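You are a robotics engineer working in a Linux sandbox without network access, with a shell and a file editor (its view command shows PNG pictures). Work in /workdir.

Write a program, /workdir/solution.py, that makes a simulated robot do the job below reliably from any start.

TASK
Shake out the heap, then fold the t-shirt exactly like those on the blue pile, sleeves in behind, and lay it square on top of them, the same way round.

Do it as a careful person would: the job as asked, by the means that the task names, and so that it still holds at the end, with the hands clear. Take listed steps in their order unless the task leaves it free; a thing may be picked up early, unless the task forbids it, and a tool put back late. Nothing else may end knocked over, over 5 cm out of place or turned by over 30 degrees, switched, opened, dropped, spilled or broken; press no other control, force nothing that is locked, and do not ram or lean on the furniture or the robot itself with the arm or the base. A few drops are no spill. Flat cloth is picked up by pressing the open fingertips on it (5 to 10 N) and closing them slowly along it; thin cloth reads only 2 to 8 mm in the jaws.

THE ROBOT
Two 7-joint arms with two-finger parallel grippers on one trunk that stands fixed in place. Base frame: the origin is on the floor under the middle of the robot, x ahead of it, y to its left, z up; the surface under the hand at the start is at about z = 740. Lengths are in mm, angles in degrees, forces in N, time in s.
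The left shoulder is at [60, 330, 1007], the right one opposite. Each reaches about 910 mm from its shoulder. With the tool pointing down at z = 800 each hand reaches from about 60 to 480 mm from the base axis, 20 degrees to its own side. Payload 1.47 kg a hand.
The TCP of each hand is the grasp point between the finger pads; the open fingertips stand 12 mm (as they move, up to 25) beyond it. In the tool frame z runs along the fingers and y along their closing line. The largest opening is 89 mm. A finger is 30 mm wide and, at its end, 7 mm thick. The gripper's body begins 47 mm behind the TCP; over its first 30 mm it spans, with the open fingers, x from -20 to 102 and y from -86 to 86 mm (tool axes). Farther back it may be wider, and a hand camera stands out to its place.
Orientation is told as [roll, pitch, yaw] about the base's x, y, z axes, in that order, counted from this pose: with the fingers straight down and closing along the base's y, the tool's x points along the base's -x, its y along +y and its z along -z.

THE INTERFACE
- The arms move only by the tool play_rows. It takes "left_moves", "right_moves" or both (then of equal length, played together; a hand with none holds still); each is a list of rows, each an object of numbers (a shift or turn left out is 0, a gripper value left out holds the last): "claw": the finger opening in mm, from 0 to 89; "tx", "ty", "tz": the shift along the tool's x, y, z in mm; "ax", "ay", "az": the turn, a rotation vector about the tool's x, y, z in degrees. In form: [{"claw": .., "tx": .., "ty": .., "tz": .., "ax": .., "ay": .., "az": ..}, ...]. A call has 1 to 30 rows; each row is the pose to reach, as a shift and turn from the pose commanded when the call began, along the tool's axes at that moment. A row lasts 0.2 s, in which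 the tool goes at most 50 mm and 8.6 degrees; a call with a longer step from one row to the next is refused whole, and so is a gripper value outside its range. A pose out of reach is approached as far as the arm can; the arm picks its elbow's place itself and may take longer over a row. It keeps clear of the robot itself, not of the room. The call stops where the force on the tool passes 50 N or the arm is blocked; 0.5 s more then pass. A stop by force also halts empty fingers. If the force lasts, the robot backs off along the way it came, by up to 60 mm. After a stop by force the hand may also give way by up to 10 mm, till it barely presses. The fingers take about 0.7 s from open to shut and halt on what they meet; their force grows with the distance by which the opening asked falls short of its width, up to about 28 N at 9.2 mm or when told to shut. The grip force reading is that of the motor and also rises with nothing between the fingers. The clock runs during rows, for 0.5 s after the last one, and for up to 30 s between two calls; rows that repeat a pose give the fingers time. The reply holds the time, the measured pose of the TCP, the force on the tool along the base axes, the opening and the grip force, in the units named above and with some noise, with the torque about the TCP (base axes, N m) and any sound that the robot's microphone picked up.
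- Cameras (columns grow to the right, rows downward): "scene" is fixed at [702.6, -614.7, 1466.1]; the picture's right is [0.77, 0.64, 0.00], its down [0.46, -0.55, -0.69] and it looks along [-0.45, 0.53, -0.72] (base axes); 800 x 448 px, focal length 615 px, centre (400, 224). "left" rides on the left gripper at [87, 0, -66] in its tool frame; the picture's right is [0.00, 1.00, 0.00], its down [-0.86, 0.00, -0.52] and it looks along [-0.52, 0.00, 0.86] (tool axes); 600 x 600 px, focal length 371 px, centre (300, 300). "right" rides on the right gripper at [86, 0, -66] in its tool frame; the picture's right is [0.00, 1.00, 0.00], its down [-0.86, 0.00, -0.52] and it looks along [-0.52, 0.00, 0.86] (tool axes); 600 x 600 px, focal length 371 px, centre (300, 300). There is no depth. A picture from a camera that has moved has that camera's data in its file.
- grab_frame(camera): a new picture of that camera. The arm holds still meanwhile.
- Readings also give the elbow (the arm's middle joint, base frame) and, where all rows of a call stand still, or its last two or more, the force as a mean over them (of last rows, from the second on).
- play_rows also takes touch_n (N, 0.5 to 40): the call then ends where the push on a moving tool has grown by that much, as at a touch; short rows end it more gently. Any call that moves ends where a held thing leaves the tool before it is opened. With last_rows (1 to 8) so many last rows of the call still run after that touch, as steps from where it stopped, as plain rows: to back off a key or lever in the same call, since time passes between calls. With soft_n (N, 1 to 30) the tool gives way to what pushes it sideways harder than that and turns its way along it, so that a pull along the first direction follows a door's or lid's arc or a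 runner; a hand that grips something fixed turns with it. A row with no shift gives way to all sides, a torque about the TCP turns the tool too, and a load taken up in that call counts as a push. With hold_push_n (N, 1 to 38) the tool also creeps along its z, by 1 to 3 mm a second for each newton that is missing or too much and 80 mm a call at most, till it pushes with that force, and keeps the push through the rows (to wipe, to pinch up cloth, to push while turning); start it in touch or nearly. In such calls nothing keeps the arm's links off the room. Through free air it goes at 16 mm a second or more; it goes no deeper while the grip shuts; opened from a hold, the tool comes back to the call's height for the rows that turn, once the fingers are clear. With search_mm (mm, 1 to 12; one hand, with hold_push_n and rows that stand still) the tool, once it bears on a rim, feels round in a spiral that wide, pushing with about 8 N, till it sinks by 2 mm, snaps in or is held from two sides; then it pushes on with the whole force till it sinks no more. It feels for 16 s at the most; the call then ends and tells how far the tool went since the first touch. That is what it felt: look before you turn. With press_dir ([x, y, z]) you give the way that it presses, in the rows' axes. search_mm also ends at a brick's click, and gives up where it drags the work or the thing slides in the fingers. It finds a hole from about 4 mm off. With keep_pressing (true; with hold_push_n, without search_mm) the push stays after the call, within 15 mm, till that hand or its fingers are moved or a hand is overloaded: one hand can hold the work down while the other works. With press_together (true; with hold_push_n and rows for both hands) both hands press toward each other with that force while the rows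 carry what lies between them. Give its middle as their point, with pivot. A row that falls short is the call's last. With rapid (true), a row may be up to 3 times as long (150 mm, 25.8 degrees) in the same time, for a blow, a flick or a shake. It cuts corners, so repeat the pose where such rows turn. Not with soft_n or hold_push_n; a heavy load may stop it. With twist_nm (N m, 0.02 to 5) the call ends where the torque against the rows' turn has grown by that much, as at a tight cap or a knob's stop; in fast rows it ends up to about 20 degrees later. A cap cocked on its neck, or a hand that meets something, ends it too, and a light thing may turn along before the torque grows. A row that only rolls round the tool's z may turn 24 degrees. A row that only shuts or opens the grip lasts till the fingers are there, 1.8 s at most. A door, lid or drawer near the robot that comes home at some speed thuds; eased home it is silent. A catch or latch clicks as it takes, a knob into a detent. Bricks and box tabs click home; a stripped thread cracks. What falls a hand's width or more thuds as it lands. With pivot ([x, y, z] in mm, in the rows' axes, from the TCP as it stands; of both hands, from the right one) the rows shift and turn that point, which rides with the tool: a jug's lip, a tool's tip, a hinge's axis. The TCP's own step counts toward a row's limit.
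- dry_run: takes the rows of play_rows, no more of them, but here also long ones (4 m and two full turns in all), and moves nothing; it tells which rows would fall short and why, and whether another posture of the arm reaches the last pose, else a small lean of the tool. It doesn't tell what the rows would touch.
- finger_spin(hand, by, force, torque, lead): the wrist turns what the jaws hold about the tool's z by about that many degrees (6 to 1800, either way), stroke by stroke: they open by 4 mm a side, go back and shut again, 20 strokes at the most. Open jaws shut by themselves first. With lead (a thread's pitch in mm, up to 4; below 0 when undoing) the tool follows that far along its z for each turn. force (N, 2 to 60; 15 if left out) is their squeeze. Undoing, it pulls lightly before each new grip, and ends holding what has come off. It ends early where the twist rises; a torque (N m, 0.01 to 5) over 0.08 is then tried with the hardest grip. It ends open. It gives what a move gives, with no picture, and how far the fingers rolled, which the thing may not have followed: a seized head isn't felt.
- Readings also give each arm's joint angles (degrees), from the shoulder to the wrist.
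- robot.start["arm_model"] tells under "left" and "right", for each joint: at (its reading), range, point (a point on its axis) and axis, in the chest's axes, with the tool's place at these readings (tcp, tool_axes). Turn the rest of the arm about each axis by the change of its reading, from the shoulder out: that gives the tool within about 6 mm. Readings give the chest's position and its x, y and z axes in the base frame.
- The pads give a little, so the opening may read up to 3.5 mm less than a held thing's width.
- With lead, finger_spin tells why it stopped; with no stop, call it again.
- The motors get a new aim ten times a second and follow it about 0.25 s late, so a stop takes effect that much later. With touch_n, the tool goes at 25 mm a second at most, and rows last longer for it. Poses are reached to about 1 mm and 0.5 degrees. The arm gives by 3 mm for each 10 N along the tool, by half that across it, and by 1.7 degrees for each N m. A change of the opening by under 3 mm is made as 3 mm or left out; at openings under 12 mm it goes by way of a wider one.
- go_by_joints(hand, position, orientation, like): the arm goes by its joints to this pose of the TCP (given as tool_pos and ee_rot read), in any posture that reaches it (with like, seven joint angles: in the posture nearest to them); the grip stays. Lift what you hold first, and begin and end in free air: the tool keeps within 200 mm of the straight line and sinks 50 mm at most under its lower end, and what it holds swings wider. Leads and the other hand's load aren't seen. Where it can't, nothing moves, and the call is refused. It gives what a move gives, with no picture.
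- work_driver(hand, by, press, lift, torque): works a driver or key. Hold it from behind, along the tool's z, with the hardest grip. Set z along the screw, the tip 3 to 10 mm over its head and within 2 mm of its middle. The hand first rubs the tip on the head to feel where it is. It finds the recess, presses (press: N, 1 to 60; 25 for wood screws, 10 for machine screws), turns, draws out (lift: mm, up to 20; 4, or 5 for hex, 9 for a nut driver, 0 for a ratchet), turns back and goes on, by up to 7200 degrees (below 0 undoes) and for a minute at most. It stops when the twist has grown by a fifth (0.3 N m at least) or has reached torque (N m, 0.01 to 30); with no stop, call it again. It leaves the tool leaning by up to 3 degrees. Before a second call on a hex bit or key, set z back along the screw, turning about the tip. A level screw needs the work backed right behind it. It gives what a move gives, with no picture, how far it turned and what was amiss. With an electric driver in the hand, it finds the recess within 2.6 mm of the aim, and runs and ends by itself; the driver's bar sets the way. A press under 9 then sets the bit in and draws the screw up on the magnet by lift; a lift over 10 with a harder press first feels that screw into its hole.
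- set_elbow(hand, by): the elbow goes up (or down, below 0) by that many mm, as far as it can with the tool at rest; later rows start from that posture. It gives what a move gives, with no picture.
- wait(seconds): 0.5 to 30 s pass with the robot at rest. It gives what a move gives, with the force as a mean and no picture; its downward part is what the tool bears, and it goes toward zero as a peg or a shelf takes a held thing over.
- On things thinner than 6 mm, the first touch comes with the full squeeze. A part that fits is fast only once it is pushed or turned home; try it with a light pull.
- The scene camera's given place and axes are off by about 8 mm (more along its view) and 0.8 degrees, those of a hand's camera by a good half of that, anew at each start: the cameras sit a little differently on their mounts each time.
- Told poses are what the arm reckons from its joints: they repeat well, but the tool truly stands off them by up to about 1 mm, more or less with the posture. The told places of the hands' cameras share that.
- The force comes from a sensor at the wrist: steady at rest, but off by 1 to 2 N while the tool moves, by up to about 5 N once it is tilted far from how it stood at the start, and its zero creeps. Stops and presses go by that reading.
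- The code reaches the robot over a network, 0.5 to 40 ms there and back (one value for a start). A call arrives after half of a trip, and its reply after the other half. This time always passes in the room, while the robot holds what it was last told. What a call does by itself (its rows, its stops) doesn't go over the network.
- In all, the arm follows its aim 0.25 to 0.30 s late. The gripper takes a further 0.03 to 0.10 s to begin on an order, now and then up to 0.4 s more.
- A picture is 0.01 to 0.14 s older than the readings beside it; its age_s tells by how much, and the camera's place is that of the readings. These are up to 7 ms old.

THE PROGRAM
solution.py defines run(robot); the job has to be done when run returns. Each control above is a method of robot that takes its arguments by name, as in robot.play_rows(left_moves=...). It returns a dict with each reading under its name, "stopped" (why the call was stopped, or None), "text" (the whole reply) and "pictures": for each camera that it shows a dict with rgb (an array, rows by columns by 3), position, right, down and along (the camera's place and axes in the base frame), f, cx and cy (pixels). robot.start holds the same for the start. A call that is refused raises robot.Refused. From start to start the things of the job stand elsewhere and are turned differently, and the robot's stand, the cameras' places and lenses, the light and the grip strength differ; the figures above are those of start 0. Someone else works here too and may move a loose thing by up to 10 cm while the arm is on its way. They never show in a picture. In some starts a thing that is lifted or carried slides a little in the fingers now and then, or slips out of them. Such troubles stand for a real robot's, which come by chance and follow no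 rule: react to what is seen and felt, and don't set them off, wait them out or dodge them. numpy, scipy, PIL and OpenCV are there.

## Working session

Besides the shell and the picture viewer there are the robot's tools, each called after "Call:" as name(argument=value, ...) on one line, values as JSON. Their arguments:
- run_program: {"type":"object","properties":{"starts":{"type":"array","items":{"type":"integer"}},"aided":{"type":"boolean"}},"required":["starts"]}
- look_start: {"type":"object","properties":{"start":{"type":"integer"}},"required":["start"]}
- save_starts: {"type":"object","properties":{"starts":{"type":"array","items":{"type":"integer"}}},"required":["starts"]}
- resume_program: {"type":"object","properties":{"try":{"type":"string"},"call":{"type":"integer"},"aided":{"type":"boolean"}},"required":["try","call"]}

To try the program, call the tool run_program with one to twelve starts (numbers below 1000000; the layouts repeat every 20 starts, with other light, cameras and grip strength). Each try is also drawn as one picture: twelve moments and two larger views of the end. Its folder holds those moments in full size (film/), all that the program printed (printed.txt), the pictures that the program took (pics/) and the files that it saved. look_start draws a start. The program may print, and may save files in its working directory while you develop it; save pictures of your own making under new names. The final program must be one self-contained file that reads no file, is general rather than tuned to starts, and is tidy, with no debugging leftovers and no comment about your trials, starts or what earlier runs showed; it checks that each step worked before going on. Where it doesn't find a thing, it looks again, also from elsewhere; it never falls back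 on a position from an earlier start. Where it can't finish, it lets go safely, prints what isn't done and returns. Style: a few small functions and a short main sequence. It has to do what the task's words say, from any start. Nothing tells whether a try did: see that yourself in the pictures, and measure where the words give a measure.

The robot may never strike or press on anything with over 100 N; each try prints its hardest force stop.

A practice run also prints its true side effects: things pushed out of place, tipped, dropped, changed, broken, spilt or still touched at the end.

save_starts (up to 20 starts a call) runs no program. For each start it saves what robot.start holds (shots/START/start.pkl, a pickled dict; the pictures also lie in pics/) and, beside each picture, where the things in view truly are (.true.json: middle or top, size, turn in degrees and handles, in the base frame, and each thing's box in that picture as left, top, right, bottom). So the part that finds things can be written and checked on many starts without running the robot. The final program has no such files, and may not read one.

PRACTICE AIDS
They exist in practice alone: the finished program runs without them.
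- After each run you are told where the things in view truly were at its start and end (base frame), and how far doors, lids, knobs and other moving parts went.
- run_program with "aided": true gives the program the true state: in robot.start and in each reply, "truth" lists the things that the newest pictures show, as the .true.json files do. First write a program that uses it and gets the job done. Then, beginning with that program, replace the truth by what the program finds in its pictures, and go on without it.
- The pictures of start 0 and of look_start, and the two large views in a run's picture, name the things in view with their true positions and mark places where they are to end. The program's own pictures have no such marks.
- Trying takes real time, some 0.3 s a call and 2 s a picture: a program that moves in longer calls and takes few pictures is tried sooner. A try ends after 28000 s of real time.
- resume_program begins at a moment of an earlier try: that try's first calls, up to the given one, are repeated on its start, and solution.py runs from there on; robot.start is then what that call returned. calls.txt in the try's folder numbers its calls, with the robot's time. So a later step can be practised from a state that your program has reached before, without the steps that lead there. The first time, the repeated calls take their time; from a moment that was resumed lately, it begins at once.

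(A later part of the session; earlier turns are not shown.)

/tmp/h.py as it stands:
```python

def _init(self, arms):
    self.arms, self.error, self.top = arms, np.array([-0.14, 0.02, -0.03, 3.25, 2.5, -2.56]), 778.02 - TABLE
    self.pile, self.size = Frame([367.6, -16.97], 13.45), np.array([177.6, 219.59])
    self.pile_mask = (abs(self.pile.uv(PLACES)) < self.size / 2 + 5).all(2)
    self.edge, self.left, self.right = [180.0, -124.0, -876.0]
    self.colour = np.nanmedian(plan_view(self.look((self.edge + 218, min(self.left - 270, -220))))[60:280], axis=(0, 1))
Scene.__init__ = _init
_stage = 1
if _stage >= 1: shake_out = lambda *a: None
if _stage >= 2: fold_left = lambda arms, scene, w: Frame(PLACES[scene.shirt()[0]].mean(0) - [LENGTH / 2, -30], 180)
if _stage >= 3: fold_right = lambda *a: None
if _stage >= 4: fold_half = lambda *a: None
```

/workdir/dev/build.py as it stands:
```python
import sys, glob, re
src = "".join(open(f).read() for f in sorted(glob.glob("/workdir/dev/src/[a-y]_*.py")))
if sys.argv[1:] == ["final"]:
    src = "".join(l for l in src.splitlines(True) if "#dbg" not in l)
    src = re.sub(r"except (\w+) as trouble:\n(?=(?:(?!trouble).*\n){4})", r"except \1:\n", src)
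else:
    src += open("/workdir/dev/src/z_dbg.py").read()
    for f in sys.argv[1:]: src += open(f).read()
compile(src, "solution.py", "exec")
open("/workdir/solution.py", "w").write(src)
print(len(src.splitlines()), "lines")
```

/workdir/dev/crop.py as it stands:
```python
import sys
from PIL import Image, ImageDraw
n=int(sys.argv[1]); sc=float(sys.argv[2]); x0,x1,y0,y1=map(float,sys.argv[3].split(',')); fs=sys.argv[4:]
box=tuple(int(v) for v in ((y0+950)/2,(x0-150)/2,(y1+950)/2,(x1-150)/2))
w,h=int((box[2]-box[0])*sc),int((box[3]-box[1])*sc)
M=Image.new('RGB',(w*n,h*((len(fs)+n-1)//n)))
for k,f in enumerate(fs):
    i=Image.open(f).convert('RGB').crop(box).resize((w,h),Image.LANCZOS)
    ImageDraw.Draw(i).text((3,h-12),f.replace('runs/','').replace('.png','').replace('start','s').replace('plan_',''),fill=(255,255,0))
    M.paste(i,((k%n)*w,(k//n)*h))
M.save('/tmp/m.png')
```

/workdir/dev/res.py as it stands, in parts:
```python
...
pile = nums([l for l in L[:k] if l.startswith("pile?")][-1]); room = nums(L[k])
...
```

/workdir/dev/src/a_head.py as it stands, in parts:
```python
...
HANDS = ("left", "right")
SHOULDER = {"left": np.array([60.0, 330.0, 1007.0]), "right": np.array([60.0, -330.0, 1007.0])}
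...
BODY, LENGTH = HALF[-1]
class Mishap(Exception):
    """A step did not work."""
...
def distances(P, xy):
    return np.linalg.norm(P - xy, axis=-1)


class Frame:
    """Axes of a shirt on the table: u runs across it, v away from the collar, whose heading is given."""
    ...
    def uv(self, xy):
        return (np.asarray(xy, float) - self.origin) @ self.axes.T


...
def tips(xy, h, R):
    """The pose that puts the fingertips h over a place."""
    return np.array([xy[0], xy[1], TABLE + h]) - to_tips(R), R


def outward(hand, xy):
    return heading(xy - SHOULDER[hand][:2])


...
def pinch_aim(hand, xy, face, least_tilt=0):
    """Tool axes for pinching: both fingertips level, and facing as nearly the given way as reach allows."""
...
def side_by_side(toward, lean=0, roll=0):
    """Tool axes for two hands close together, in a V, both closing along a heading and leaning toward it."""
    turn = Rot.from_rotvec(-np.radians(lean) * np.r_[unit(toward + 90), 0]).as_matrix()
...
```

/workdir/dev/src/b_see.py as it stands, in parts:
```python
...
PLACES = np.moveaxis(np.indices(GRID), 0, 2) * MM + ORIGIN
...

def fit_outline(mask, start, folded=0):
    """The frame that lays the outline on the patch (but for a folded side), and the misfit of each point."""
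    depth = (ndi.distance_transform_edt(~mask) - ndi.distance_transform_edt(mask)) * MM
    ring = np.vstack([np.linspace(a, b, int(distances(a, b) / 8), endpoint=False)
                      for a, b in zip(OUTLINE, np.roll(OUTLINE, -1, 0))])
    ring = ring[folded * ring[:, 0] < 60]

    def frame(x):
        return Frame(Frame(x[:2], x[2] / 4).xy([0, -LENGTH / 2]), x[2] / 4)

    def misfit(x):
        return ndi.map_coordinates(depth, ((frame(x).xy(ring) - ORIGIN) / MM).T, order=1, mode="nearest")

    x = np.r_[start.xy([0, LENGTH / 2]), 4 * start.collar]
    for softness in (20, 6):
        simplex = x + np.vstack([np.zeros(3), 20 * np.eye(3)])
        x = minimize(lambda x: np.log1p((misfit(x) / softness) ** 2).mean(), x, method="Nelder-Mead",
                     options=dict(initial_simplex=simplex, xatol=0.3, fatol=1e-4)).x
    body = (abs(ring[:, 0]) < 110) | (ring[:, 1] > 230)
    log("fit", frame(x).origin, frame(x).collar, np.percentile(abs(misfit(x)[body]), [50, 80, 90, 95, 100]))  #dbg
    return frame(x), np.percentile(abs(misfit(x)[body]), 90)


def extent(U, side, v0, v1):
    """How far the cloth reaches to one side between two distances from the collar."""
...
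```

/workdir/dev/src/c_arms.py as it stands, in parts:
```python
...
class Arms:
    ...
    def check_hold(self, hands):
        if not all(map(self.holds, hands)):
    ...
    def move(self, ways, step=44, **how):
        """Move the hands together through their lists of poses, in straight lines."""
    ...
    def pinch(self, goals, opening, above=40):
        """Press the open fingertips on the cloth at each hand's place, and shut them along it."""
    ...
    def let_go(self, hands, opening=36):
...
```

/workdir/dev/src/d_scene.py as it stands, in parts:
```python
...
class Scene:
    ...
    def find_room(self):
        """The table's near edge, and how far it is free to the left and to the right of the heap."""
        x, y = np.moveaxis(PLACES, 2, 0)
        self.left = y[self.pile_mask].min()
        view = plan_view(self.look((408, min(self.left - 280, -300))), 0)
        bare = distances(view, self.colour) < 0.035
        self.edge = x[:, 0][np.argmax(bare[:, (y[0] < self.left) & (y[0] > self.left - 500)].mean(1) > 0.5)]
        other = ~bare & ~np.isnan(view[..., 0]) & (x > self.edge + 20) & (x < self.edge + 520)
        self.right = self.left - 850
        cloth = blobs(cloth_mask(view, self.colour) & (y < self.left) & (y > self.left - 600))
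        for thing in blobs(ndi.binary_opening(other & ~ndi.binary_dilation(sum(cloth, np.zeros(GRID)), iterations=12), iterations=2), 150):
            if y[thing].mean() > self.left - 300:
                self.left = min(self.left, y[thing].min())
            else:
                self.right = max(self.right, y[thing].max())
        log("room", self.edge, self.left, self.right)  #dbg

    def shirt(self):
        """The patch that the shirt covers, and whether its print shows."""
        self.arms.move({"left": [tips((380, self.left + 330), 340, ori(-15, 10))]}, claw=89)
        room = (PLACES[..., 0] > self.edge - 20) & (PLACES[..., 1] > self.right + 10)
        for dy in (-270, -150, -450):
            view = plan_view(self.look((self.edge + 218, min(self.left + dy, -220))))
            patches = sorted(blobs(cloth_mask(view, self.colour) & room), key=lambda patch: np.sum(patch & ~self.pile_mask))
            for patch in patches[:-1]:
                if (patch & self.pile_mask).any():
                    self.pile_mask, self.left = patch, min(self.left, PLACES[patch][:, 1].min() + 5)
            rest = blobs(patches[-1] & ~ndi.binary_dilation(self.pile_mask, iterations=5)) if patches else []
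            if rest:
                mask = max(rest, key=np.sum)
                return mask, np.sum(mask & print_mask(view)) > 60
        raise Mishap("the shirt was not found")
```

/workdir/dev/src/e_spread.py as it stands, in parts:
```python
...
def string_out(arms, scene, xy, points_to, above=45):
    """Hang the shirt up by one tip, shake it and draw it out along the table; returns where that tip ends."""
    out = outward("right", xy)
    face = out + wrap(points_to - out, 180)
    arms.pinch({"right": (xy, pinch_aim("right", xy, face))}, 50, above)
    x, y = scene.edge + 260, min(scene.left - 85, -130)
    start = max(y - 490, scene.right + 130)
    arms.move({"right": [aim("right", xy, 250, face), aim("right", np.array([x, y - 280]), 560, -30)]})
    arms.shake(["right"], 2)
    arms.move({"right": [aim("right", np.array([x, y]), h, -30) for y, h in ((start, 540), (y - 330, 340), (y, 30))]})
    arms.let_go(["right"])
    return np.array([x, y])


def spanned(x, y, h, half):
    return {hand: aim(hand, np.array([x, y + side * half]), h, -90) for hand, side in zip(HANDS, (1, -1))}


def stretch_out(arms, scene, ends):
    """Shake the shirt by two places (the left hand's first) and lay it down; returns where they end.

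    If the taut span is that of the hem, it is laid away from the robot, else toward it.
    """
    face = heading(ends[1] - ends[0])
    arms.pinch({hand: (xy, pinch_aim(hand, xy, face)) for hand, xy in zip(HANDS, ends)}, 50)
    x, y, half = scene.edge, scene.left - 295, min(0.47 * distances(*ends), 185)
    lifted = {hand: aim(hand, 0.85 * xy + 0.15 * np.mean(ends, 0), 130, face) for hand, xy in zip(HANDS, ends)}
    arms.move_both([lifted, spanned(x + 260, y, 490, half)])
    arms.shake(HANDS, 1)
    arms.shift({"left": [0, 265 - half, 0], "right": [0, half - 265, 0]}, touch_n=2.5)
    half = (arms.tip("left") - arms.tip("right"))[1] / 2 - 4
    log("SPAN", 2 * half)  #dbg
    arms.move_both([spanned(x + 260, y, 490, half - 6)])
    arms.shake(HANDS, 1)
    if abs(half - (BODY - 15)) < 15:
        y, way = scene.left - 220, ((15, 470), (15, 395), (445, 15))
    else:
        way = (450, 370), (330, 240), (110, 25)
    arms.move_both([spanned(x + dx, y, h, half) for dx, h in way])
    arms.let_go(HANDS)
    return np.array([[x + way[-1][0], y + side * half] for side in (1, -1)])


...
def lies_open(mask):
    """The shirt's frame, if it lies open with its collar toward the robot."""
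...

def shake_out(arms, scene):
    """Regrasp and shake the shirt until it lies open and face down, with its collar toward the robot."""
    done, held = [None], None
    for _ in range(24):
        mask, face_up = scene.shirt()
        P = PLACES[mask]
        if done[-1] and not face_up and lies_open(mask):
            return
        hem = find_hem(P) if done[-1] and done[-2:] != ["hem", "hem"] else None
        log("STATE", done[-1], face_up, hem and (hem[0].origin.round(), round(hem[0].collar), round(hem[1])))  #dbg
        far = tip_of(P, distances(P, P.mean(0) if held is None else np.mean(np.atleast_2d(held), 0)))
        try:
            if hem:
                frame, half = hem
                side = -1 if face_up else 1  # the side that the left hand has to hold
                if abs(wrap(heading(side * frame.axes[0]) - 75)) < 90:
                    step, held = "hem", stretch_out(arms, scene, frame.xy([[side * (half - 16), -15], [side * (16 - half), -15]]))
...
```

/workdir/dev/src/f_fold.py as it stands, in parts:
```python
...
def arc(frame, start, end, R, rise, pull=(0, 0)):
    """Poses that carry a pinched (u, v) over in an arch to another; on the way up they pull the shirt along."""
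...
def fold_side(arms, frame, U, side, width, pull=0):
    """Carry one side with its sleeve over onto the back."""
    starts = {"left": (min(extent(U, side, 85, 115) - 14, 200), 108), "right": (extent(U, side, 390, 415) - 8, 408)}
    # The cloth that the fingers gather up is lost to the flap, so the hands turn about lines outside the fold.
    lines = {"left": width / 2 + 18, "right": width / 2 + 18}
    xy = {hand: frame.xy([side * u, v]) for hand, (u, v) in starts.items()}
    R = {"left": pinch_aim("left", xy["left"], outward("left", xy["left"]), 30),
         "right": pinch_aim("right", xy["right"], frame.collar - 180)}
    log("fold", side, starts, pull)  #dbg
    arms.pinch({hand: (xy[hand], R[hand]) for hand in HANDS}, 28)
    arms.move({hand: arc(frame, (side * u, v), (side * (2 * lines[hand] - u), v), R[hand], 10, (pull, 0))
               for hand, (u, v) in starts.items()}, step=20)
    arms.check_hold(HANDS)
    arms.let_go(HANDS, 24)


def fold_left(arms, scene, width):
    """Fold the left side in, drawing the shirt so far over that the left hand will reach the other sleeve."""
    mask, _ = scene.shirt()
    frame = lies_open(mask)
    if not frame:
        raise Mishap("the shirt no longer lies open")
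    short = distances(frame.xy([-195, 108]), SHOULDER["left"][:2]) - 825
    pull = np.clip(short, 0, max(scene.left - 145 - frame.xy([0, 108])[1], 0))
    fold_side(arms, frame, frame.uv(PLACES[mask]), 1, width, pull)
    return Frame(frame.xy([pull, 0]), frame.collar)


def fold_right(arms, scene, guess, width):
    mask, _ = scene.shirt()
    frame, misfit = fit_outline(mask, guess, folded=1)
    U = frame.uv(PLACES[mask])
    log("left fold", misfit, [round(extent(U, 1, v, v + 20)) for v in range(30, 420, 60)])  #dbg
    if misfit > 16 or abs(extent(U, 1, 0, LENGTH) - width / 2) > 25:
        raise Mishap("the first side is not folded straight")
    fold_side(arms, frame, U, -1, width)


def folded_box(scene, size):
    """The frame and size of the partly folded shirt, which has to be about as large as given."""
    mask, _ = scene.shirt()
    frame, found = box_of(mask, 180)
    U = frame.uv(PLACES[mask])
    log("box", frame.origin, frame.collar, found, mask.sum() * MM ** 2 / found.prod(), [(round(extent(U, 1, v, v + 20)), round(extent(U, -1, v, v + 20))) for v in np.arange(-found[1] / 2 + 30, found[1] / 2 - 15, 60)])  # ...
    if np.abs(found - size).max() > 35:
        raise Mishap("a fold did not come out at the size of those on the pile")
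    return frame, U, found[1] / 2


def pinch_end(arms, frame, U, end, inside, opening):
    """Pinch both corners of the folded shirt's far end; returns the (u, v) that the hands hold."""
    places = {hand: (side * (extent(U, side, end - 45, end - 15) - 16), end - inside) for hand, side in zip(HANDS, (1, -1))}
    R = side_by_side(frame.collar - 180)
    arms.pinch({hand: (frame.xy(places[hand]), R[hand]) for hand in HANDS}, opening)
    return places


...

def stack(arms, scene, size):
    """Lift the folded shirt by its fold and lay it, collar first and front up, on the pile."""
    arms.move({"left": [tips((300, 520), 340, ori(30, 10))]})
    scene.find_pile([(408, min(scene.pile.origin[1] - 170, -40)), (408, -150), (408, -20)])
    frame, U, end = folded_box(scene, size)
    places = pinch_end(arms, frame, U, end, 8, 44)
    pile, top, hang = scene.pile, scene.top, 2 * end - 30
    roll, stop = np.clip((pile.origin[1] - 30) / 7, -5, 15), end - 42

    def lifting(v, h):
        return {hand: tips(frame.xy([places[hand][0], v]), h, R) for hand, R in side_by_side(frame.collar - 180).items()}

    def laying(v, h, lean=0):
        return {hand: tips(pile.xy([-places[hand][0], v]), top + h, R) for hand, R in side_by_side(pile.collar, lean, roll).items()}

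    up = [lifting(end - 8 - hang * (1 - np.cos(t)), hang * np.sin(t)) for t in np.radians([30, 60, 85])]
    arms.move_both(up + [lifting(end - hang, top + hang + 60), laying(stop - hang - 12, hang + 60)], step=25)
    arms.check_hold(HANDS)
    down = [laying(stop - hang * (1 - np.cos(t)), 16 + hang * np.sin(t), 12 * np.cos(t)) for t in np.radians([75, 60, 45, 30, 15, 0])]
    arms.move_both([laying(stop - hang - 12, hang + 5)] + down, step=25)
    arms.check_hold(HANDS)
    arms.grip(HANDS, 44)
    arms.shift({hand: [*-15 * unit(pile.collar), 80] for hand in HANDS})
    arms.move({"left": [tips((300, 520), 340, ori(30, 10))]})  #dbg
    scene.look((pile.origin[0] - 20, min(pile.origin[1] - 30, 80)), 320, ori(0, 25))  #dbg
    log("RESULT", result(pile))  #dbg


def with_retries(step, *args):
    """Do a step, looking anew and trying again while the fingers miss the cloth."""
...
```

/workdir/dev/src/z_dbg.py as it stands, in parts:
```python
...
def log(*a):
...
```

View /tmp/m.png

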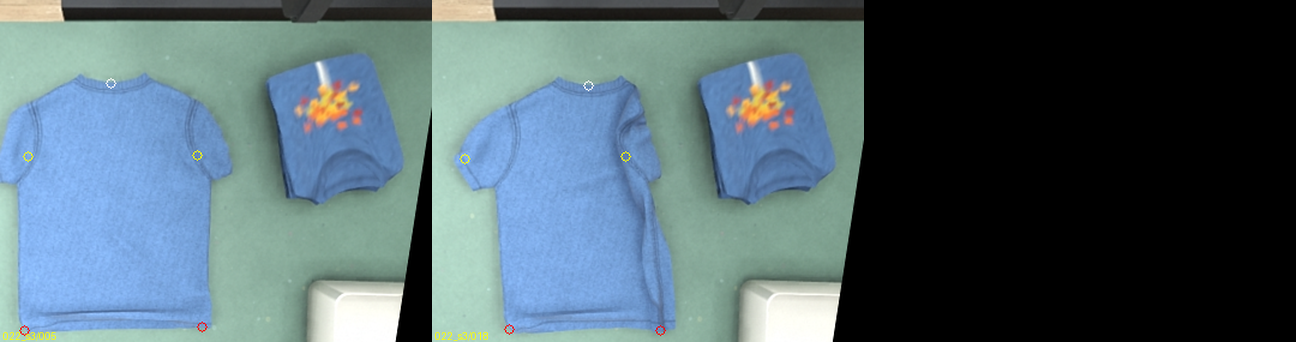

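```bash
cd /workdir; python3 - <<'E'
f='dev/src/f_fold.py'; s=open(f).read()
a=s.index('def arc'); b=s.index('def fold_left')
s=s[:a]+'''def arch(frame, start, end, R, rise):
    """Poses that carry a pinched (u, v) over to another, where they end that much higher."""
    start, end = np.array(start, float), np.array(end, float)
    return [tips(frame.xy(start + (end - start) * (1 - np.cos(t)) / 2), rise * t / np.pi + 0.4 * distances(start, end) * np.sin(t), R)
            for t in np.linspace(0, np.pi, 9)[1:]]


def fold_side(arms, frame, U, side, width, pull=0):
    """Draw one side taut, pulling the shirt that far along, and carry it with its sleeve over onto the back."""
    grasps = {"left": (min(extent(U, side, 85, 115) - 14, 190), 108), "right": (extent(U, side, 390, 415) - 8, 408)}
    xy = {hand: frame.xy([side * u, v]) for hand, (u, v) in grasps.items()}
    R = {"left": pinch_aim("left", xy["left"], outward("left", xy["left"]), 30),
         "right": pinch_aim("right", xy["right"], frame.collar - 180)}
    log("fold", side, grasps, pull)  #dbg
    arms.pinch({hand: (xy[hand], R[hand]) for hand in HANDS}, 28)
    # On the left side, the left fingers touch with their outer corner and hold the cloth farther in.
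    lines = {"left": width / 2 + (22 if side > 0 else 6), "right": width / 2}
    pulled, ways = Frame(frame.xy([side * pull, 0]), frame.collar), {}
    for (hand, (u, v)), h in zip(grasps.items(), (50, 32)):
        ways[hand] = [tips(xy[hand], h / 2, R[hand]), tips(pulled.xy([side * (u + h / 4 * (pull > 0)), v]), h, R[hand])]
        ways[hand] += arch(pulled, (side * u, v), (side * (2 * lines[hand] - u), v), R[hand], 10)[3:]
    arms.move(ways, step=20)
    arms.check_hold(HANDS)
    arms.let_go(HANDS, 24)
    return pulled


'''+s[b:]
s=s.replace('''    fold_side(arms, frame, frame.uv(PLACES[mask]), 1, width, pull)
    return Frame(frame.xy([pull, 0]), frame.collar)
''','''    return fold_side(arms, frame, frame.uv(PLACES[mask]), 1, width, pull)
''').replace("{hand: arc(","{hand: arch(").replace("frame.xy([-195, 108]), SHOULDER","frame.xy([-190, 108]), SHOULDER").replace("scene.left - 145","scene.left - 140")
open(f,'w').write(s)
E
python3 dev/build.py /tmp/h.py
```

```text
704 lines
```

Call:
resume_program(try="019_start3", call=86, aided=true)

```text
start 3: the program ran to its end; ended at 271 s after 36 calls; force stops 0; side effects: none; picture: runs/023_start3/film.png
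truly, at the start (base frame, mm): blue painting t-shirt middle [518.0, -291.0, 772.0], its own corners (two of the hem, then the upper outer ends) [[439.0, -295.0, 741.0], [511.0, -286.0, 741.0], [568.0, -389.0, 741.0], [463.0, -214.0, 741.0]], the middle of its top edge [602.0, -313.0, 745.0], 20% lying open; folded painting t-shirt middle [371.0, -23.0, 771.0], turned -75.0 degrees; folded painting t-shirt middle [381.0, -10.0, 750.0], turned -78.0 degrees
truly, at the end (base frame, mm): blue painting t-shirt middle [478.0, -256.0, 749.0], its own corners (two of the hem, then the upper outer ends) [[708.0, -236.0, 756.0], [692.0, -276.0, 755.0], [367.0, -310.0, 757.0], [405.0, -229.0, 757.0]], the middle of its top edge [286.0, -246.0, 742.0], 45% lying open; washing basket middle [770.0, 61.0, 782.0], turned 89.0 degrees; folded painting t-shirt middle [370.0, -15.0, 771.0], turned -76.0 degrees; folded painting t-shirt middle [381.0, -9.0, 750.0], turned -78.0 degrees
```

```bash
cd /workdir; grep -v '^#' runs/023_start3/log.txt | cut -c1-330; python3 dev/crop.py 3 1.2 150,720,-560,160 $(ls runs/023_start3/plan_*.png | tail -n +3)
```

```text
fit [271.82, -374.72] 180.81 [2.93, 4.23, 5.82, 6.2, 11.83]
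open 5.82 [185.11, 182.91]
fold 1 {'left': [171.11, 108], 'right': [151.21, 408]} 109.19
fit [263.93, -259.16] 182.15 [3.48, 10.58, 14.23, 18.64, 21.86]
left fold 14.23 [74, 70, 91, 81, 87, 87, 87]
fold -1 {'left': [190, 108], 'right': [151.86, 408]} 0
box [489.74, -252.92] 176.51 [167.2, 437.64] 0.89 [[55, 82], [64, 83], [84, 82], [76, 82], [79, 82], [81, 78], [83, 77]]
ed; short by 40.0 mm and 5.0 degrees)
right_tool_pos: [692.0, -327.3, 850.2]
right_ee_rot: [-0.2, 32.1, -93.4]
right_wrist_force: [0.2, 0.3, 0.4]
right_wrist_torque: [-0.08, 0.03, 0.0]
right_gripper_width: 43.6
right_grasp_force: 0.1
right_joint angles: [12.5, 47.0, -34.3, 78.4, 57.6, 78.3, -122.6]
right_elbow: [303.8, -305.9, 1175.0]
left joints allow a turn about the tool's z of: [120.0, -240.0]
chest position: [-0.0, 0.1, 1006.9]
chest axes: [[1.0, 0.0, 0.0], [0.0, 1.0, 0.0], [0.0, 0.0, 1.0]]
RESTART a hand fell short of its aim
```

View /tmp/m.png

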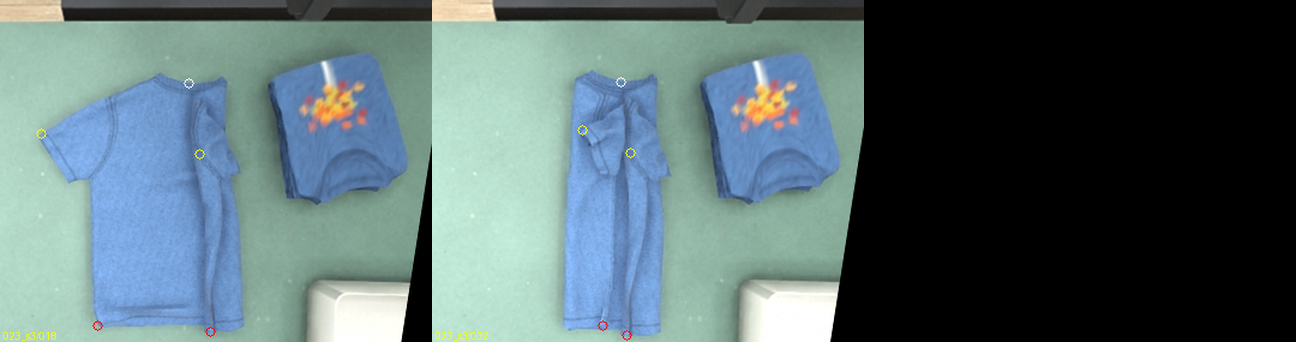

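```bash
cd /workdir; python3 - <<'E'
f='dev/src/f_fold.py'; s=open(f).read()
a=s.index('def fold_side'); b=s.index('def fold_right')
s=s[:a]+'''def fold_side(arms, frame, U, side, width, pull=0):
    """Lift one side, pull the shirt that far along by it, and carry it with its sleeve over onto the back."""
    sleeve, hem = (min(extent(U, side, 100, 130) - 10, 195), 115), (extent(U, side, 390, 415) - 8, 408)
    grasps = {"left": hem, "right": sleeve} if side > 0 else {"left": (sleeve[0] - 5, 108), "right": hem}
    # The left fingers shut more or less along the edge, and what they gather up is lost to the flap.
    lines = {"left": width / 2 + (8 if side > 0 else 20), "right": width / 2}
    pulled, goals, ways = Frame(frame.xy([side * max(pull, 6), 0]), frame.collar), {}, {}
    for hand, (u, v) in grasps.items():
        start, end = (side * u, v), (side * (2 * lines[hand] - u), v)
        if hand == "left":
            far = max(frame.xy(start), pulled.xy(end), key=lambda xy: distances(xy, SHOULDER[hand][:2]))
            R = pinch_aim(hand, far, outward(hand, far), 30 * (side < 0))
        else:
            R = pinch_aim(hand, frame.xy(start), frame.collar - 180)
        h = 52 if v < LENGTH / 2 else 36
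        goals[hand] = frame.xy(start), R
        ways[hand] = [tips(frame.xy(start), h, R), tips(pulled.xy([side * (u - 6), v]), h, R)] + arch(pulled, start, end, R, 10)[3:]
    log("fold", side, grasps, pull)  #dbg
    arms.pinch(goals, 28)
    arms.move(ways, step=20)
    arms.check_hold(HANDS)
    arms.let_go(HANDS, 24)
    return pulled


def fold_left(arms, scene, width):
    """Fold the left side in, drawing the shirt so far over that the left hand reaches what it holds later."""
    mask, _ = scene.shirt()
    frame = lies_open(mask)
    if not frame:
        raise Mishap("the shirt no longer lies open")
    room = scene.left - width / 2 - 45 - frame.xy([0, 108])[1]
    pull = 0
    while pull < room and distances(frame.xy([[pull - 190, 108], [pull + 40, 408]]), SHOULDER["left"][:2]).max() > 820:
        pull += 5
    return fold_side(arms, frame, frame.uv(PLACES[mask]), 1, width, pull)


'''+s[b:]
a=s.index('def pinch_end'); b=s.index('def stack')
s=s[:a]+'''def end_corners(U, end, inside):
    """The (u, v) at which the hands hold the two corners of the folded shirt's far end."""
    return {hand: (side * (extent(U, side, end - 45, end - 15) - 16), end - inside) for hand, side in zip(HANDS, (1, -1))}


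def fold_half(arms, scene, size):
    """Carry the hem over toward the collar, so far that the shirt is as long as those on the pile."""
    frame, U, end = folded_box(scene, (size[0], LENGTH))
    corners = end_corners(U, end, 10)
    R = {hand: pinch_aim(hand, frame.xy(corners[hand]), frame.collar + 90 * side, 30) for hand, side in zip(HANDS, (1, -1))}
    arms.pinch({hand: (frame.xy(corners[hand]), R[hand]) for hand in HANDS}, 40)
    arms.move({hand: arch(frame, (u, v), (u, 2 * (size[1] + 12 - end) - v), R[hand], 24) for hand, (u, v) in corners.items()}, step=25)
    arms.check_hold(HANDS)
    arms.let_go(HANDS, 30)


'''+s[b:]
s=s.replace('''    places = pinch_end(arms, frame, U, end, 8, 44)
''','''    places = end_corners(U, end, 8)
    arms.pinch({hand: (frame.xy(places[hand]), R) for hand, R in side_by_side(frame.collar - 180).items()}, 44)
''')
open(f,'w').write(s)
f='dev/src/e_spread.py'; s=open(f).read()
s=s.replace("((15, 470), (15, 395), (445, 15))","((10, 470), (10, 395), (432, 15))")
open(f,'w').write(s)
E
python3 dev/res.py 019_start3 0; python3 - <<'E'
s=open('/tmp/h.py').read()
s+='''
_so = shake_out
'''
open('/tmp/h.py','w').write(s)
E
sed -i 's/    done, held = \[None\], None/    done, held = [START], None/' dev/src/e_spread.py; sed -i 's/^def spanned/START = None  #dbg\ndef spanned/' dev/src/e_spread.py; echo 'START="x"' >> /tmp/h.py; python3 dev/build.py /tmp/h.py
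```

```text
715 lines
```

Call:
resume_program(try="019_start3", call=67, aided=true)

```text
start 3: the program ran to its end; ended at 261 s after 62 calls; force stops 0; side effects: none; picture: runs/024_start3/film.png
truly, at the start (base frame, mm): blue painting t-shirt middle [518.0, -291.0, 772.0], its own corners (two of the hem, then the upper outer ends) [[439.0, -295.0, 741.0], [511.0, -286.0, 741.0], [568.0, -389.0, 741.0], [463.0, -214.0, 741.0]], the middle of its top edge [602.0, -313.0, 745.0], 20% lying open; folded painting t-shirt middle [371.0, -23.0, 771.0], turned -75.0 degrees; folded painting t-shirt middle [381.0, -10.0, 750.0], turned -78.0 degrees
truly, at the end (base frame, mm): blue painting t-shirt middle [434.0, -334.0, 745.0], its own corners (two of the hem, then the upper outer ends) [[636.0, -181.0, 742.0], [644.0, -475.0, 749.0], [355.0, -493.0, 741.0], [323.0, -127.0, 743.0]], the middle of its top edge [239.0, -341.0, 742.0], 91% lying open; folded painting t-shirt middle [376.0, -9.0, 771.0], turned -79.0 degrees; folded painting t-shirt middle [381.0, -8.0, 750.0], turned -78.0 degrees; washing basket middle [770.0, 61.0, 782.0], turned 89.0 degrees
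```

```bash
cd /workdir; grep -v '^#' runs/024_start3/log.txt | cut -c1-330; python3 dev/crop.py 3 1.2 150,720,-560,160 $(ls runs/024_start3/plan_*.png | tail -n +4)
```

```text
fit [116.83, -421.64] 182.71 [4.03, 104.0, 106.03, 107.14, 110.0]
open 106.03 [0.0, 0.0]
hem 0.97
STATE x False [[541.0, -415.0], 183, 145]
SPAN 287.01
fit [215.76, -339.5] 179.99 [2.44, 4.45, 4.46, 6.02, 13.67]
open 4.46 [221.52, 186.49]
fit [216.32, -339.52] 180.03 [2.61, 4.34, 4.66, 5.68, 13.96]
open 4.66 [221.46, 186.54]
fold 1 {'left': [151.32, 408], 'right': [195, 115]} 80
MISSED the fingers did not get hold of the shirt
fit [220.03, -335.65] 179.83 [3.65, 5.44, 6.72, 8.17, 17.33]
open 6.72 [219.98, 188.1]
fold 1 {'left': [150.8, 408], 'right': [195, 115]} 75
MISSED the fingers did not get hold of the shirt
fit [221.56, -334.74] 180.05 [3.8, 6.41, 6.48, 8.41, 17.35]
open 6.48 [218.64, 189.35]
fold 1 {'left': [148.4, 408], 'right': [195, 115]} 75
RESTART the fingers did not get hold of the shirt
```

View /tmp/m.png

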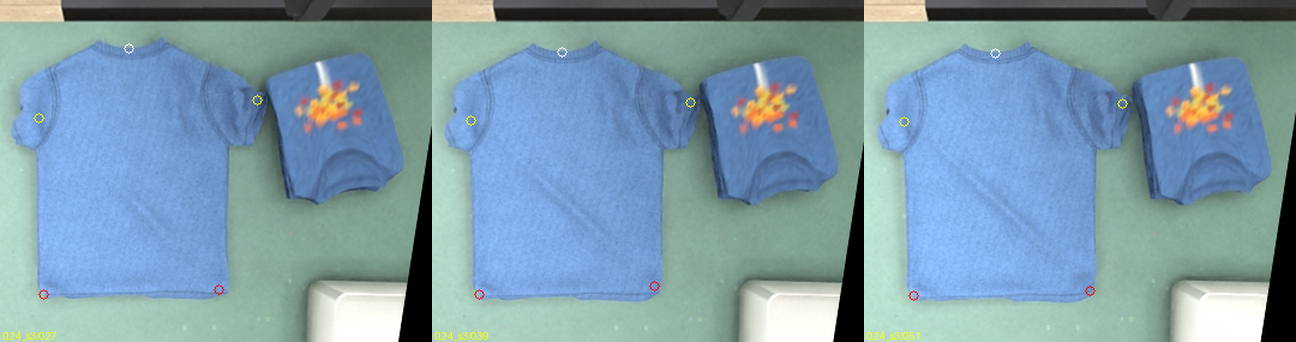

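```bash
cd /workdir; sed -n '/^fold 1/,/^MISSED/p' runs/024_start3/log.txt | head -11 | cut -c1-170;  grep claw0 runs/024_start3/log.txt | tail -7| cut -c1-170
```

```text
fold 1 {'left': [151.32, 408], 'right': [195, 115]} 80
#28 [588s 195]  claw28  | r [330, -145, 80] F[0.5, 0.5, 0.4] w27.6 g0 j31
#29 [591s 199]  claw28  | l [624, -189, 81] F[-0.2, 0.1, 0.1] w27.6 g0 j6
#30 [594s 200]   | l [624, -188, 39] F[0.0, -0.3, -0.5] w27.6 g0 j6 | r [332, -144, 40] F[0.4, 0.3, 1.7] w27.6 g0 j32
#31 [606s 202] touch_n stopped in row 2 (left hand): touch; the commanded pose now li | l [626, -189, 2] F[0.2, 0.2, 1.0] w27.6 g0 j6
#32 [619s 204] hold_push_n press_dir claw0  | l [626, -189, 1] F[-1.1, 1.1, 6.8] w2.8 g27 j6
#33 [624s 205] touch_n stopped in row 1 (right hand): touch; the commanded pose now l | r [332, -144, 40] F[0.0, 0.2, 1.3] w27.6 g0 j32
#34 [629s 206] hold_push_n press_dir claw0  | r [332, -144, 39] F[0.3, 0.3, 0.4] w0.0 g23 j32
#35 [638s 208]  claw36  | l [626, -189, 1] F[0.4, 0.5, 2.0] w35.6 g0 j6 | r [332, -144, 39] F[0.2, 0.1, 0.6] w36.0 g0 j32
#36 [641s 209]   | l [613, -178, 86] F[-0.1, 0.2, 0.3] w35.6 g0 j6 | r [332, -144, 129] F[0.3, 0.3, 0.5] w36.0 g0 j30
MISSED the fingers did not get hold of the shirt
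#13 [488s 165]  claw0  | l [520, -287, 2] F[-0.1, 0.3, 0.9] w4.4 g10 j-37 | r [533, -546, 2] F[-1.1, 0.2, 7.0] w4.4 g8 j53
#32 [619s 204] hold_push_n press_dir claw0  | l [626, -189, 1] F[-1.1, 1.1, 6.8] w2.8 g27 j6
#34 [629s 206] hold_push_n press_dir claw0  | r [332, -144, 39] F[0.3, 0.3, 0.4] w0.0 g23 j32
#44 [663s 229] hold_push_n press_dir claw0  | l [628, -186, 1] F[-1.3, 1.6, 6.9] w2.8 g28 j6
#46 [671s 232] hold_push_n press_dir claw0  | r [335, -141, 34] F[0.5, 0.1, 0.6] w0.0 g22 j33
#56 [698s 254] hold_push_n press_dir claw0  | l [630, -187, 1] F[-0.8, 0.8, 6.7] w2.8 g28 j8
#58 [706s 256] hold_push_n press_dir claw0  | r [336, -140, 30] F[0.4, 0.2, 0.2] w0.0 g22 j32
```

```bash
cd /workdir; python3 - <<'E'
f='dev/src/f_fold.py'; s=open(f).read()
s=s.replace('''        h = 52 if v < LENGTH / 2 else 36
        goals[hand] = frame.xy(start), R
        ways[hand] = [tips(frame.xy(start), h, R), tips(pulled.xy([side * (u - 6), v]), h, R)] + arch(pulled, start, end, R, 10)[3:]
''','''        h = 0.8 * (u - lines[hand]) + 5
        taut = (side * (u - h * h / 200), v)  # where the cloth, rising to the hand, just reaches
        goals[hand] = frame.xy(start), R
        ways[hand] = [tips(frame.xy(taut), h, R), tips(pulled.xy(taut), h, R)] + arch(pulled, start, end, R, 10)[3:]
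''').replace("side * max(pull, 6), 0]","side * pull, 0]").replace("scene.left - width / 2 - 45","scene.left - width / 2 - 25")
open(f,'w').write(s)
f='dev/src/d_scene.py'; s=open(f).read()
s=s.replace("self.left = y[self.pile_mask].min()\n","self.left = y[self.pile_mask].min() - 18\n").replace("PLACES[patch][:, 1].min() + 5)","PLACES[patch][:, 1].min())")
open(f,'w').write(s)
f='dev/src/e_spread.py'; s=open(f).read()
s=s.replace("y, way = scene.left - 220,","y, way = scene.left - 225,").replace("scene.left - 295","scene.left - 280").replace("scene.left - 85","scene.left - 70")
open(f,'w').write(s)
E
sed -i 's/180.0, -124.0/180.0, -142.0/' /tmp/h.py; python3 dev/build.py /tmp/h.py
```

```text
716 lines
```

Call:
resume_program(try="019_start3", call=67, aided=true)

```text
start 3: the program ran to its end; ended at 219 s after 41 calls; force stops 0; side effects: none; picture: runs/025_start3/film.png
truly, at the start (base frame, mm): blue painting t-shirt middle [518.0, -291.0, 772.0], its own corners (two of the hem, then the upper outer ends) [[439.0, -295.0, 741.0], [511.0, -286.0, 741.0], [568.0, -389.0, 741.0], [463.0, -214.0, 741.0]], the middle of its top edge [602.0, -313.0, 745.0], 20% lying open; folded painting t-shirt middle [371.0, -23.0, 771.0], turned -75.0 degrees; folded painting t-shirt middle [381.0, -10.0, 750.0], turned -78.0 degrees
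truly, at the end (base frame, mm): blue painting t-shirt middle [443.0, -297.0, 746.0], its own corners (two of the hem, then the upper outer ends) [[645.0, -222.0, 748.0], [669.0, -409.0, 752.0], [381.0, -488.0, 741.0], [344.0, -254.0, 747.0]], the middle of its top edge [249.0, -290.0, 742.0], 75% lying open; folded painting t-shirt middle [371.0, -23.0, 771.0], turned -75.0 degrees; folded painting t-shirt middle [381.0, -10.0, 750.0], turned -78.0 degrees
```

```bash
cd /workdir; grep -v '^#' runs/025_start3/log.txt | cut -c1-330 | tail -n +5; python3 dev/crop.py 3 1.2 150,720,-560,160 $(ls runs/025_start3/plan_*.png | tail -n +4)
```

```text
SPAN 280.89
fit [213.39, -362.14] 179.12 [2.99, 4.75, 6.02, 6.9, 11.17]
open 6.02 [233.88, 184.57]
fit [213.22, -362.71] 179.21 [2.99, 4.88, 5.79, 6.91, 11.18]
open 5.79 [234.25, 184.13]
fold 1 {'left': [150.4, 408], 'right': [195, 115]} 105
fit [236.75, -287.78] 184.4 [2.66, 4.91, 5.57, 6.36, 11.12]
left fold 5.57 [115, 111, 102, 102, 101, 99, 94]
RESTART a part of the shirt is out of the left hand's reach
```

View /tmp/m.png

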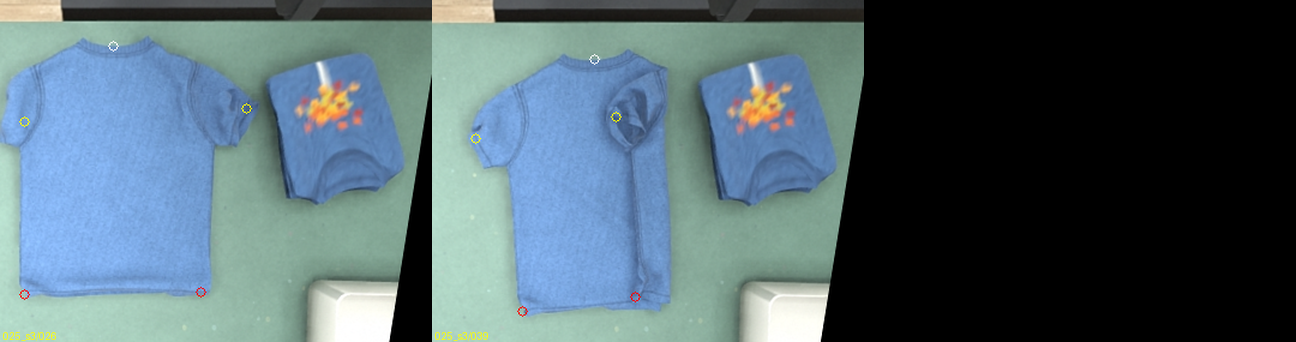

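```bash
cd /workdir; python3 - <<'E'
f='dev/src/f_fold.py'; s=open(f).read()
a=s.index('def fold_side'); b=s.index('def folded_box')
s=s[:a]+'''def tuck_sleeve(arms, frame, U, side):
    """Turn an outstretched sleeve over onto the back, so that the side has a straight edge."""
    u = extent(U, side, 70, 180)
    v = np.clip(U[side * U[:, 0] > u - 25, 1].mean(), 110, 150)
    start, end = (side * (u - 20), v), (side * (2 * BODY + 15 - u), v)
    R = pinch_aim("right", frame.xy(start), frame.collar - 180)
    arms.pinch({"right": (frame.xy(start), R)}, 32)
    arms.move({"right": arch(frame, start, end, R, 10)}, step=20)
    arms.let_go(["right"], 24)


def pull_needed(scene, frame, width):
    """How far the shirt has to come to the left for the left hand to reach what it holds later."""
    room = scene.left - width / 2 - 25 - frame.xy([0, 108])[1]
    pull = 0
    while pull < room and distances(frame.xy([[pull - 180, 108], [pull + 40, 408]]), SHOULDER["left"][:2]).max() > 820:
        pull += 5
    return pull


def fold_side(arms, scene, guess, side, width):
    """Fold the left (1) or right (-1) side with its sleeve over onto the back; returns the shirt's frame."""
    for tucks in range(3):
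        mask, _ = scene.shirt()
        frame, misfit = fit_outline(mask, guess, left_folded=side < 0)
        U = frame.uv(PLACES[mask])
        log("side", side, misfit, extent(U, side, 70, 180), [round(extent(U, 1, v, v + 20)) for v in range(30, 420, 40)])  #dbg
        if misfit > 16 or side < 0 and abs(extent(U, 1, 0, LENGTH) - width / 2) > 25:
            raise Mishap("the shirt does not lie straight for folding")
        if extent(U, side, 70, 180) < BODY + 45 or tucks == 2:
            break
        tuck_sleeve(arms, frame, U, side)
    hem = extent(U, side, 390, 415) - 8, 408
    grasps = {"left": hem, "right": (BODY - 8, 115)} if side > 0 else {"left": (extent(U, side, 100, 130) - 18, 112), "right": hem}
    # What the fingers gather up is lost to the flap, the more so where they shut along its edge.
    lines = {"left": width / 2 + (6 if side > 0 else 20), "right": width / 2 + (6 if side > 0 else 0)}
    pulled = Frame(frame.xy([pull_needed(scene, frame, width) if side > 0 else 0, 0]), frame.collar)
    goals, ways = {}, {}
    for hand, (u, v) in grasps.items():
        start, end = (side * u, v), (side * (2 * lines[hand] - u), v)
        if hand == "left":
            far = max(frame.xy(start), pulled.xy(end), key=lambda xy: distances(xy, SHOULDER[hand][:2]))
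            R = pinch_aim(hand, far, outward(hand, far), 30 * (side < 0))
        else:
            R = pinch_aim(hand, frame.xy(start), frame.collar - 180)
        h = 0.8 * (u - lines[hand]) + 5
        taut = (side * (u - h * h / 200), v)  # where the cloth, rising to the hand, just reaches
        goals[hand] = frame.xy(start), R
        ways[hand] = [tips(frame.xy(taut), h, R), tips(pulled.xy(taut), h, R)] + arch(pulled, start, end, R, 10)[3:]
    log("fold", side, grasps, pulled.origin)  #dbg
    arms.pinch(goals, 28)
    arms.move(ways, step=20)
    arms.check_hold(HANDS)
    arms.let_go(HANDS, 24)
    return pulled


'''+s[b:]
s=s.replace('''            shake_out(arms, scene)
            frame = with_retries(fold_left, arms, scene, size[0])
            with_retries(fold_right, arms, scene, frame, size[0])
''','''            frame = shake_out(arms, scene)
            for side in (1, -1):
                frame = with_retries(fold_side, arms, scene, frame, side, size[0])
''')
open(f,'w').write(s)
f='dev/src/b_see.py'; s=open(f).read()
s=s.replace("def fit_outline(mask, start, folded=0):","def fit_outline(mask, start, left_folded=False):").replace("ring = ring[folded * ring[:, 0] < 60]","ring = ring[ring[:, 0] < 60] if left_folded else ring")
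open(f,'w').write(s)
f='dev/src/e_spread.py'; s=open(f).read()
s=s.replace('''        if done[-1] and not face_up and lies_open(mask):
            return
''','''        frame = lies_open(mask) if done[-1] and not face_up else None
        if frame:
            return frame
''').replace("[START]","[None]").replace("START = None  #dbg\n","")
open(f,'w').write(s)
f='dev/res.py'; s=open(f).read()
s=s.replace("shake_out = lambda *a: None","shake_out = lambda arms, scene: Frame(PLACES[scene.shirt()[0]].mean(0) - [LENGTH / 2, 0 if _stage < 2 else -30], 180)")
a=s.index("if _stage >= 2"); b=s.index("if _stage >= 4")
s=s[:a]+"_fs = fold_side\nif _stage >= 2: fold_side = lambda arms, scene, f, side, w: f if side > 0 or _stage >= 3 else _fs(arms, scene, f, side, w)\n"+s[b:]
open(f,'w').write(s)
E
python3 dev/res.py 019_start3 1; sed -i 's/180.0, -124.0/180.0, -142.0/' /tmp/h.py; python3 dev/build.py /tmp/h.py; grep -n grab runs/025_start3/calls.txt | tail -4
```

```text
721 lines
72:72 140.3 s grab_frame
90:90 184.3 s grab_frame
93:93 186.8 s grab_frame
106:106 216.8 s grab_frame
```

Call:
resume_program(try="025_start3", call=89, aided=true)

```text
start 3: the program ran to its end; ended at 406 s after 107 calls; force stops 0; side effects: none; picture: runs/026_start3/film.png
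truly, at the start (base frame, mm): blue painting t-shirt middle [518.0, -291.0, 772.0], its own corners (two of the hem, then the upper outer ends) [[439.0, -295.0, 741.0], [511.0, -286.0, 741.0], [568.0, -389.0, 741.0], [463.0, -214.0, 741.0]], the middle of its top edge [602.0, -313.0, 745.0], 20% lying open; folded painting t-shirt middle [371.0, -23.0, 771.0], turned -75.0 degrees; folded painting t-shirt middle [381.0, -10.0, 750.0], turned -78.0 degrees
truly, at the end (base frame, mm): blue painting t-shirt middle [350.0, -27.0, 799.0], its own corners (two of the hem, then the upper outer ends) [[397.0, 70.0, 785.0], [407.0, -76.0, 789.0], [350.0, -30.0, 799.0], [426.0, 24.0, 803.0]], the middle of its top edge [481.0, -27.0, 783.0], 31% lying open; folded painting t-shirt middle [373.0, -18.0, 771.0], turned -77.0 degrees; folded painting t-shirt middle [381.0, -9.0, 750.0], turned -78.0 degrees
```

```bash
cd /workdir; grep -v '^#' runs/026_start3/log.txt | cut -c1-330 | grep -v '^fit'; python3 dev/crop.py 3 1.2 150,720,-560,160 $(ls runs/026_start3/plan_*.png | tail -n +4 | sed -n '1,4p;6,$p')
```

```text
side 1 5.93 234.56 [154, 212, 235, 213, 160, 158, 157, 155, 156, 158]
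MISSED the fingers did not get hold of the shirt
side 1 5.95 234.64 [154, 210, 233, 213, 160, 159, 157, 156, 156, 159]
MISSED the fingers did not get hold of the shirt
side 1 6.02 232.75 [154, 210, 233, 213, 160, 159, 157, 156, 157, 159]
side 1 5.59 167.19 [159, 167, 165, 160, 162, 162, 158, 156, 155, 157]
fold 1 {'left': [148.89, 408], 'right': [152, 115]} [213.81, -264.69]
side -1 4.93 240.87 [109, 107, 105, 103, 103, 103, 101, 100, 98, 96]
side -1 9.2 167.9 [79, 79, 82, 86, 89, 93, 95, 98, 98, 98]
fold -1 {'left': [149.9, 112], 'right': [151.01, 408]} [226.27, -243.99]
box [444.0, -272.0] 180.0 [208.0, 440.0] 0.93 [[104, 104], [102, 104], [102, 100], [104, 98], [104, 94], [104, 92], [104, 90]]
pile? [369.15, -14.75] 13.17 [179.66, 217.86] 0.82
box [349.19, -269.08] 176.19 [223.37, 224.44] 0.88 [[110, 112], [107, 112], [107, 107]]
RESULT {'corners': [[-97.0, 109.0], [70.0, 115.0], [88.0, -107.0], [-73.0, -102.0]], 'neck': [33.0, -103.0], 'own': [[-80.0, -43.0], [64.0, -20.0], [7.0, 25.0], [-29.0, -61.0]], 'top': 833.0, 'est': [[-4.0, 3.0], 0]}
```

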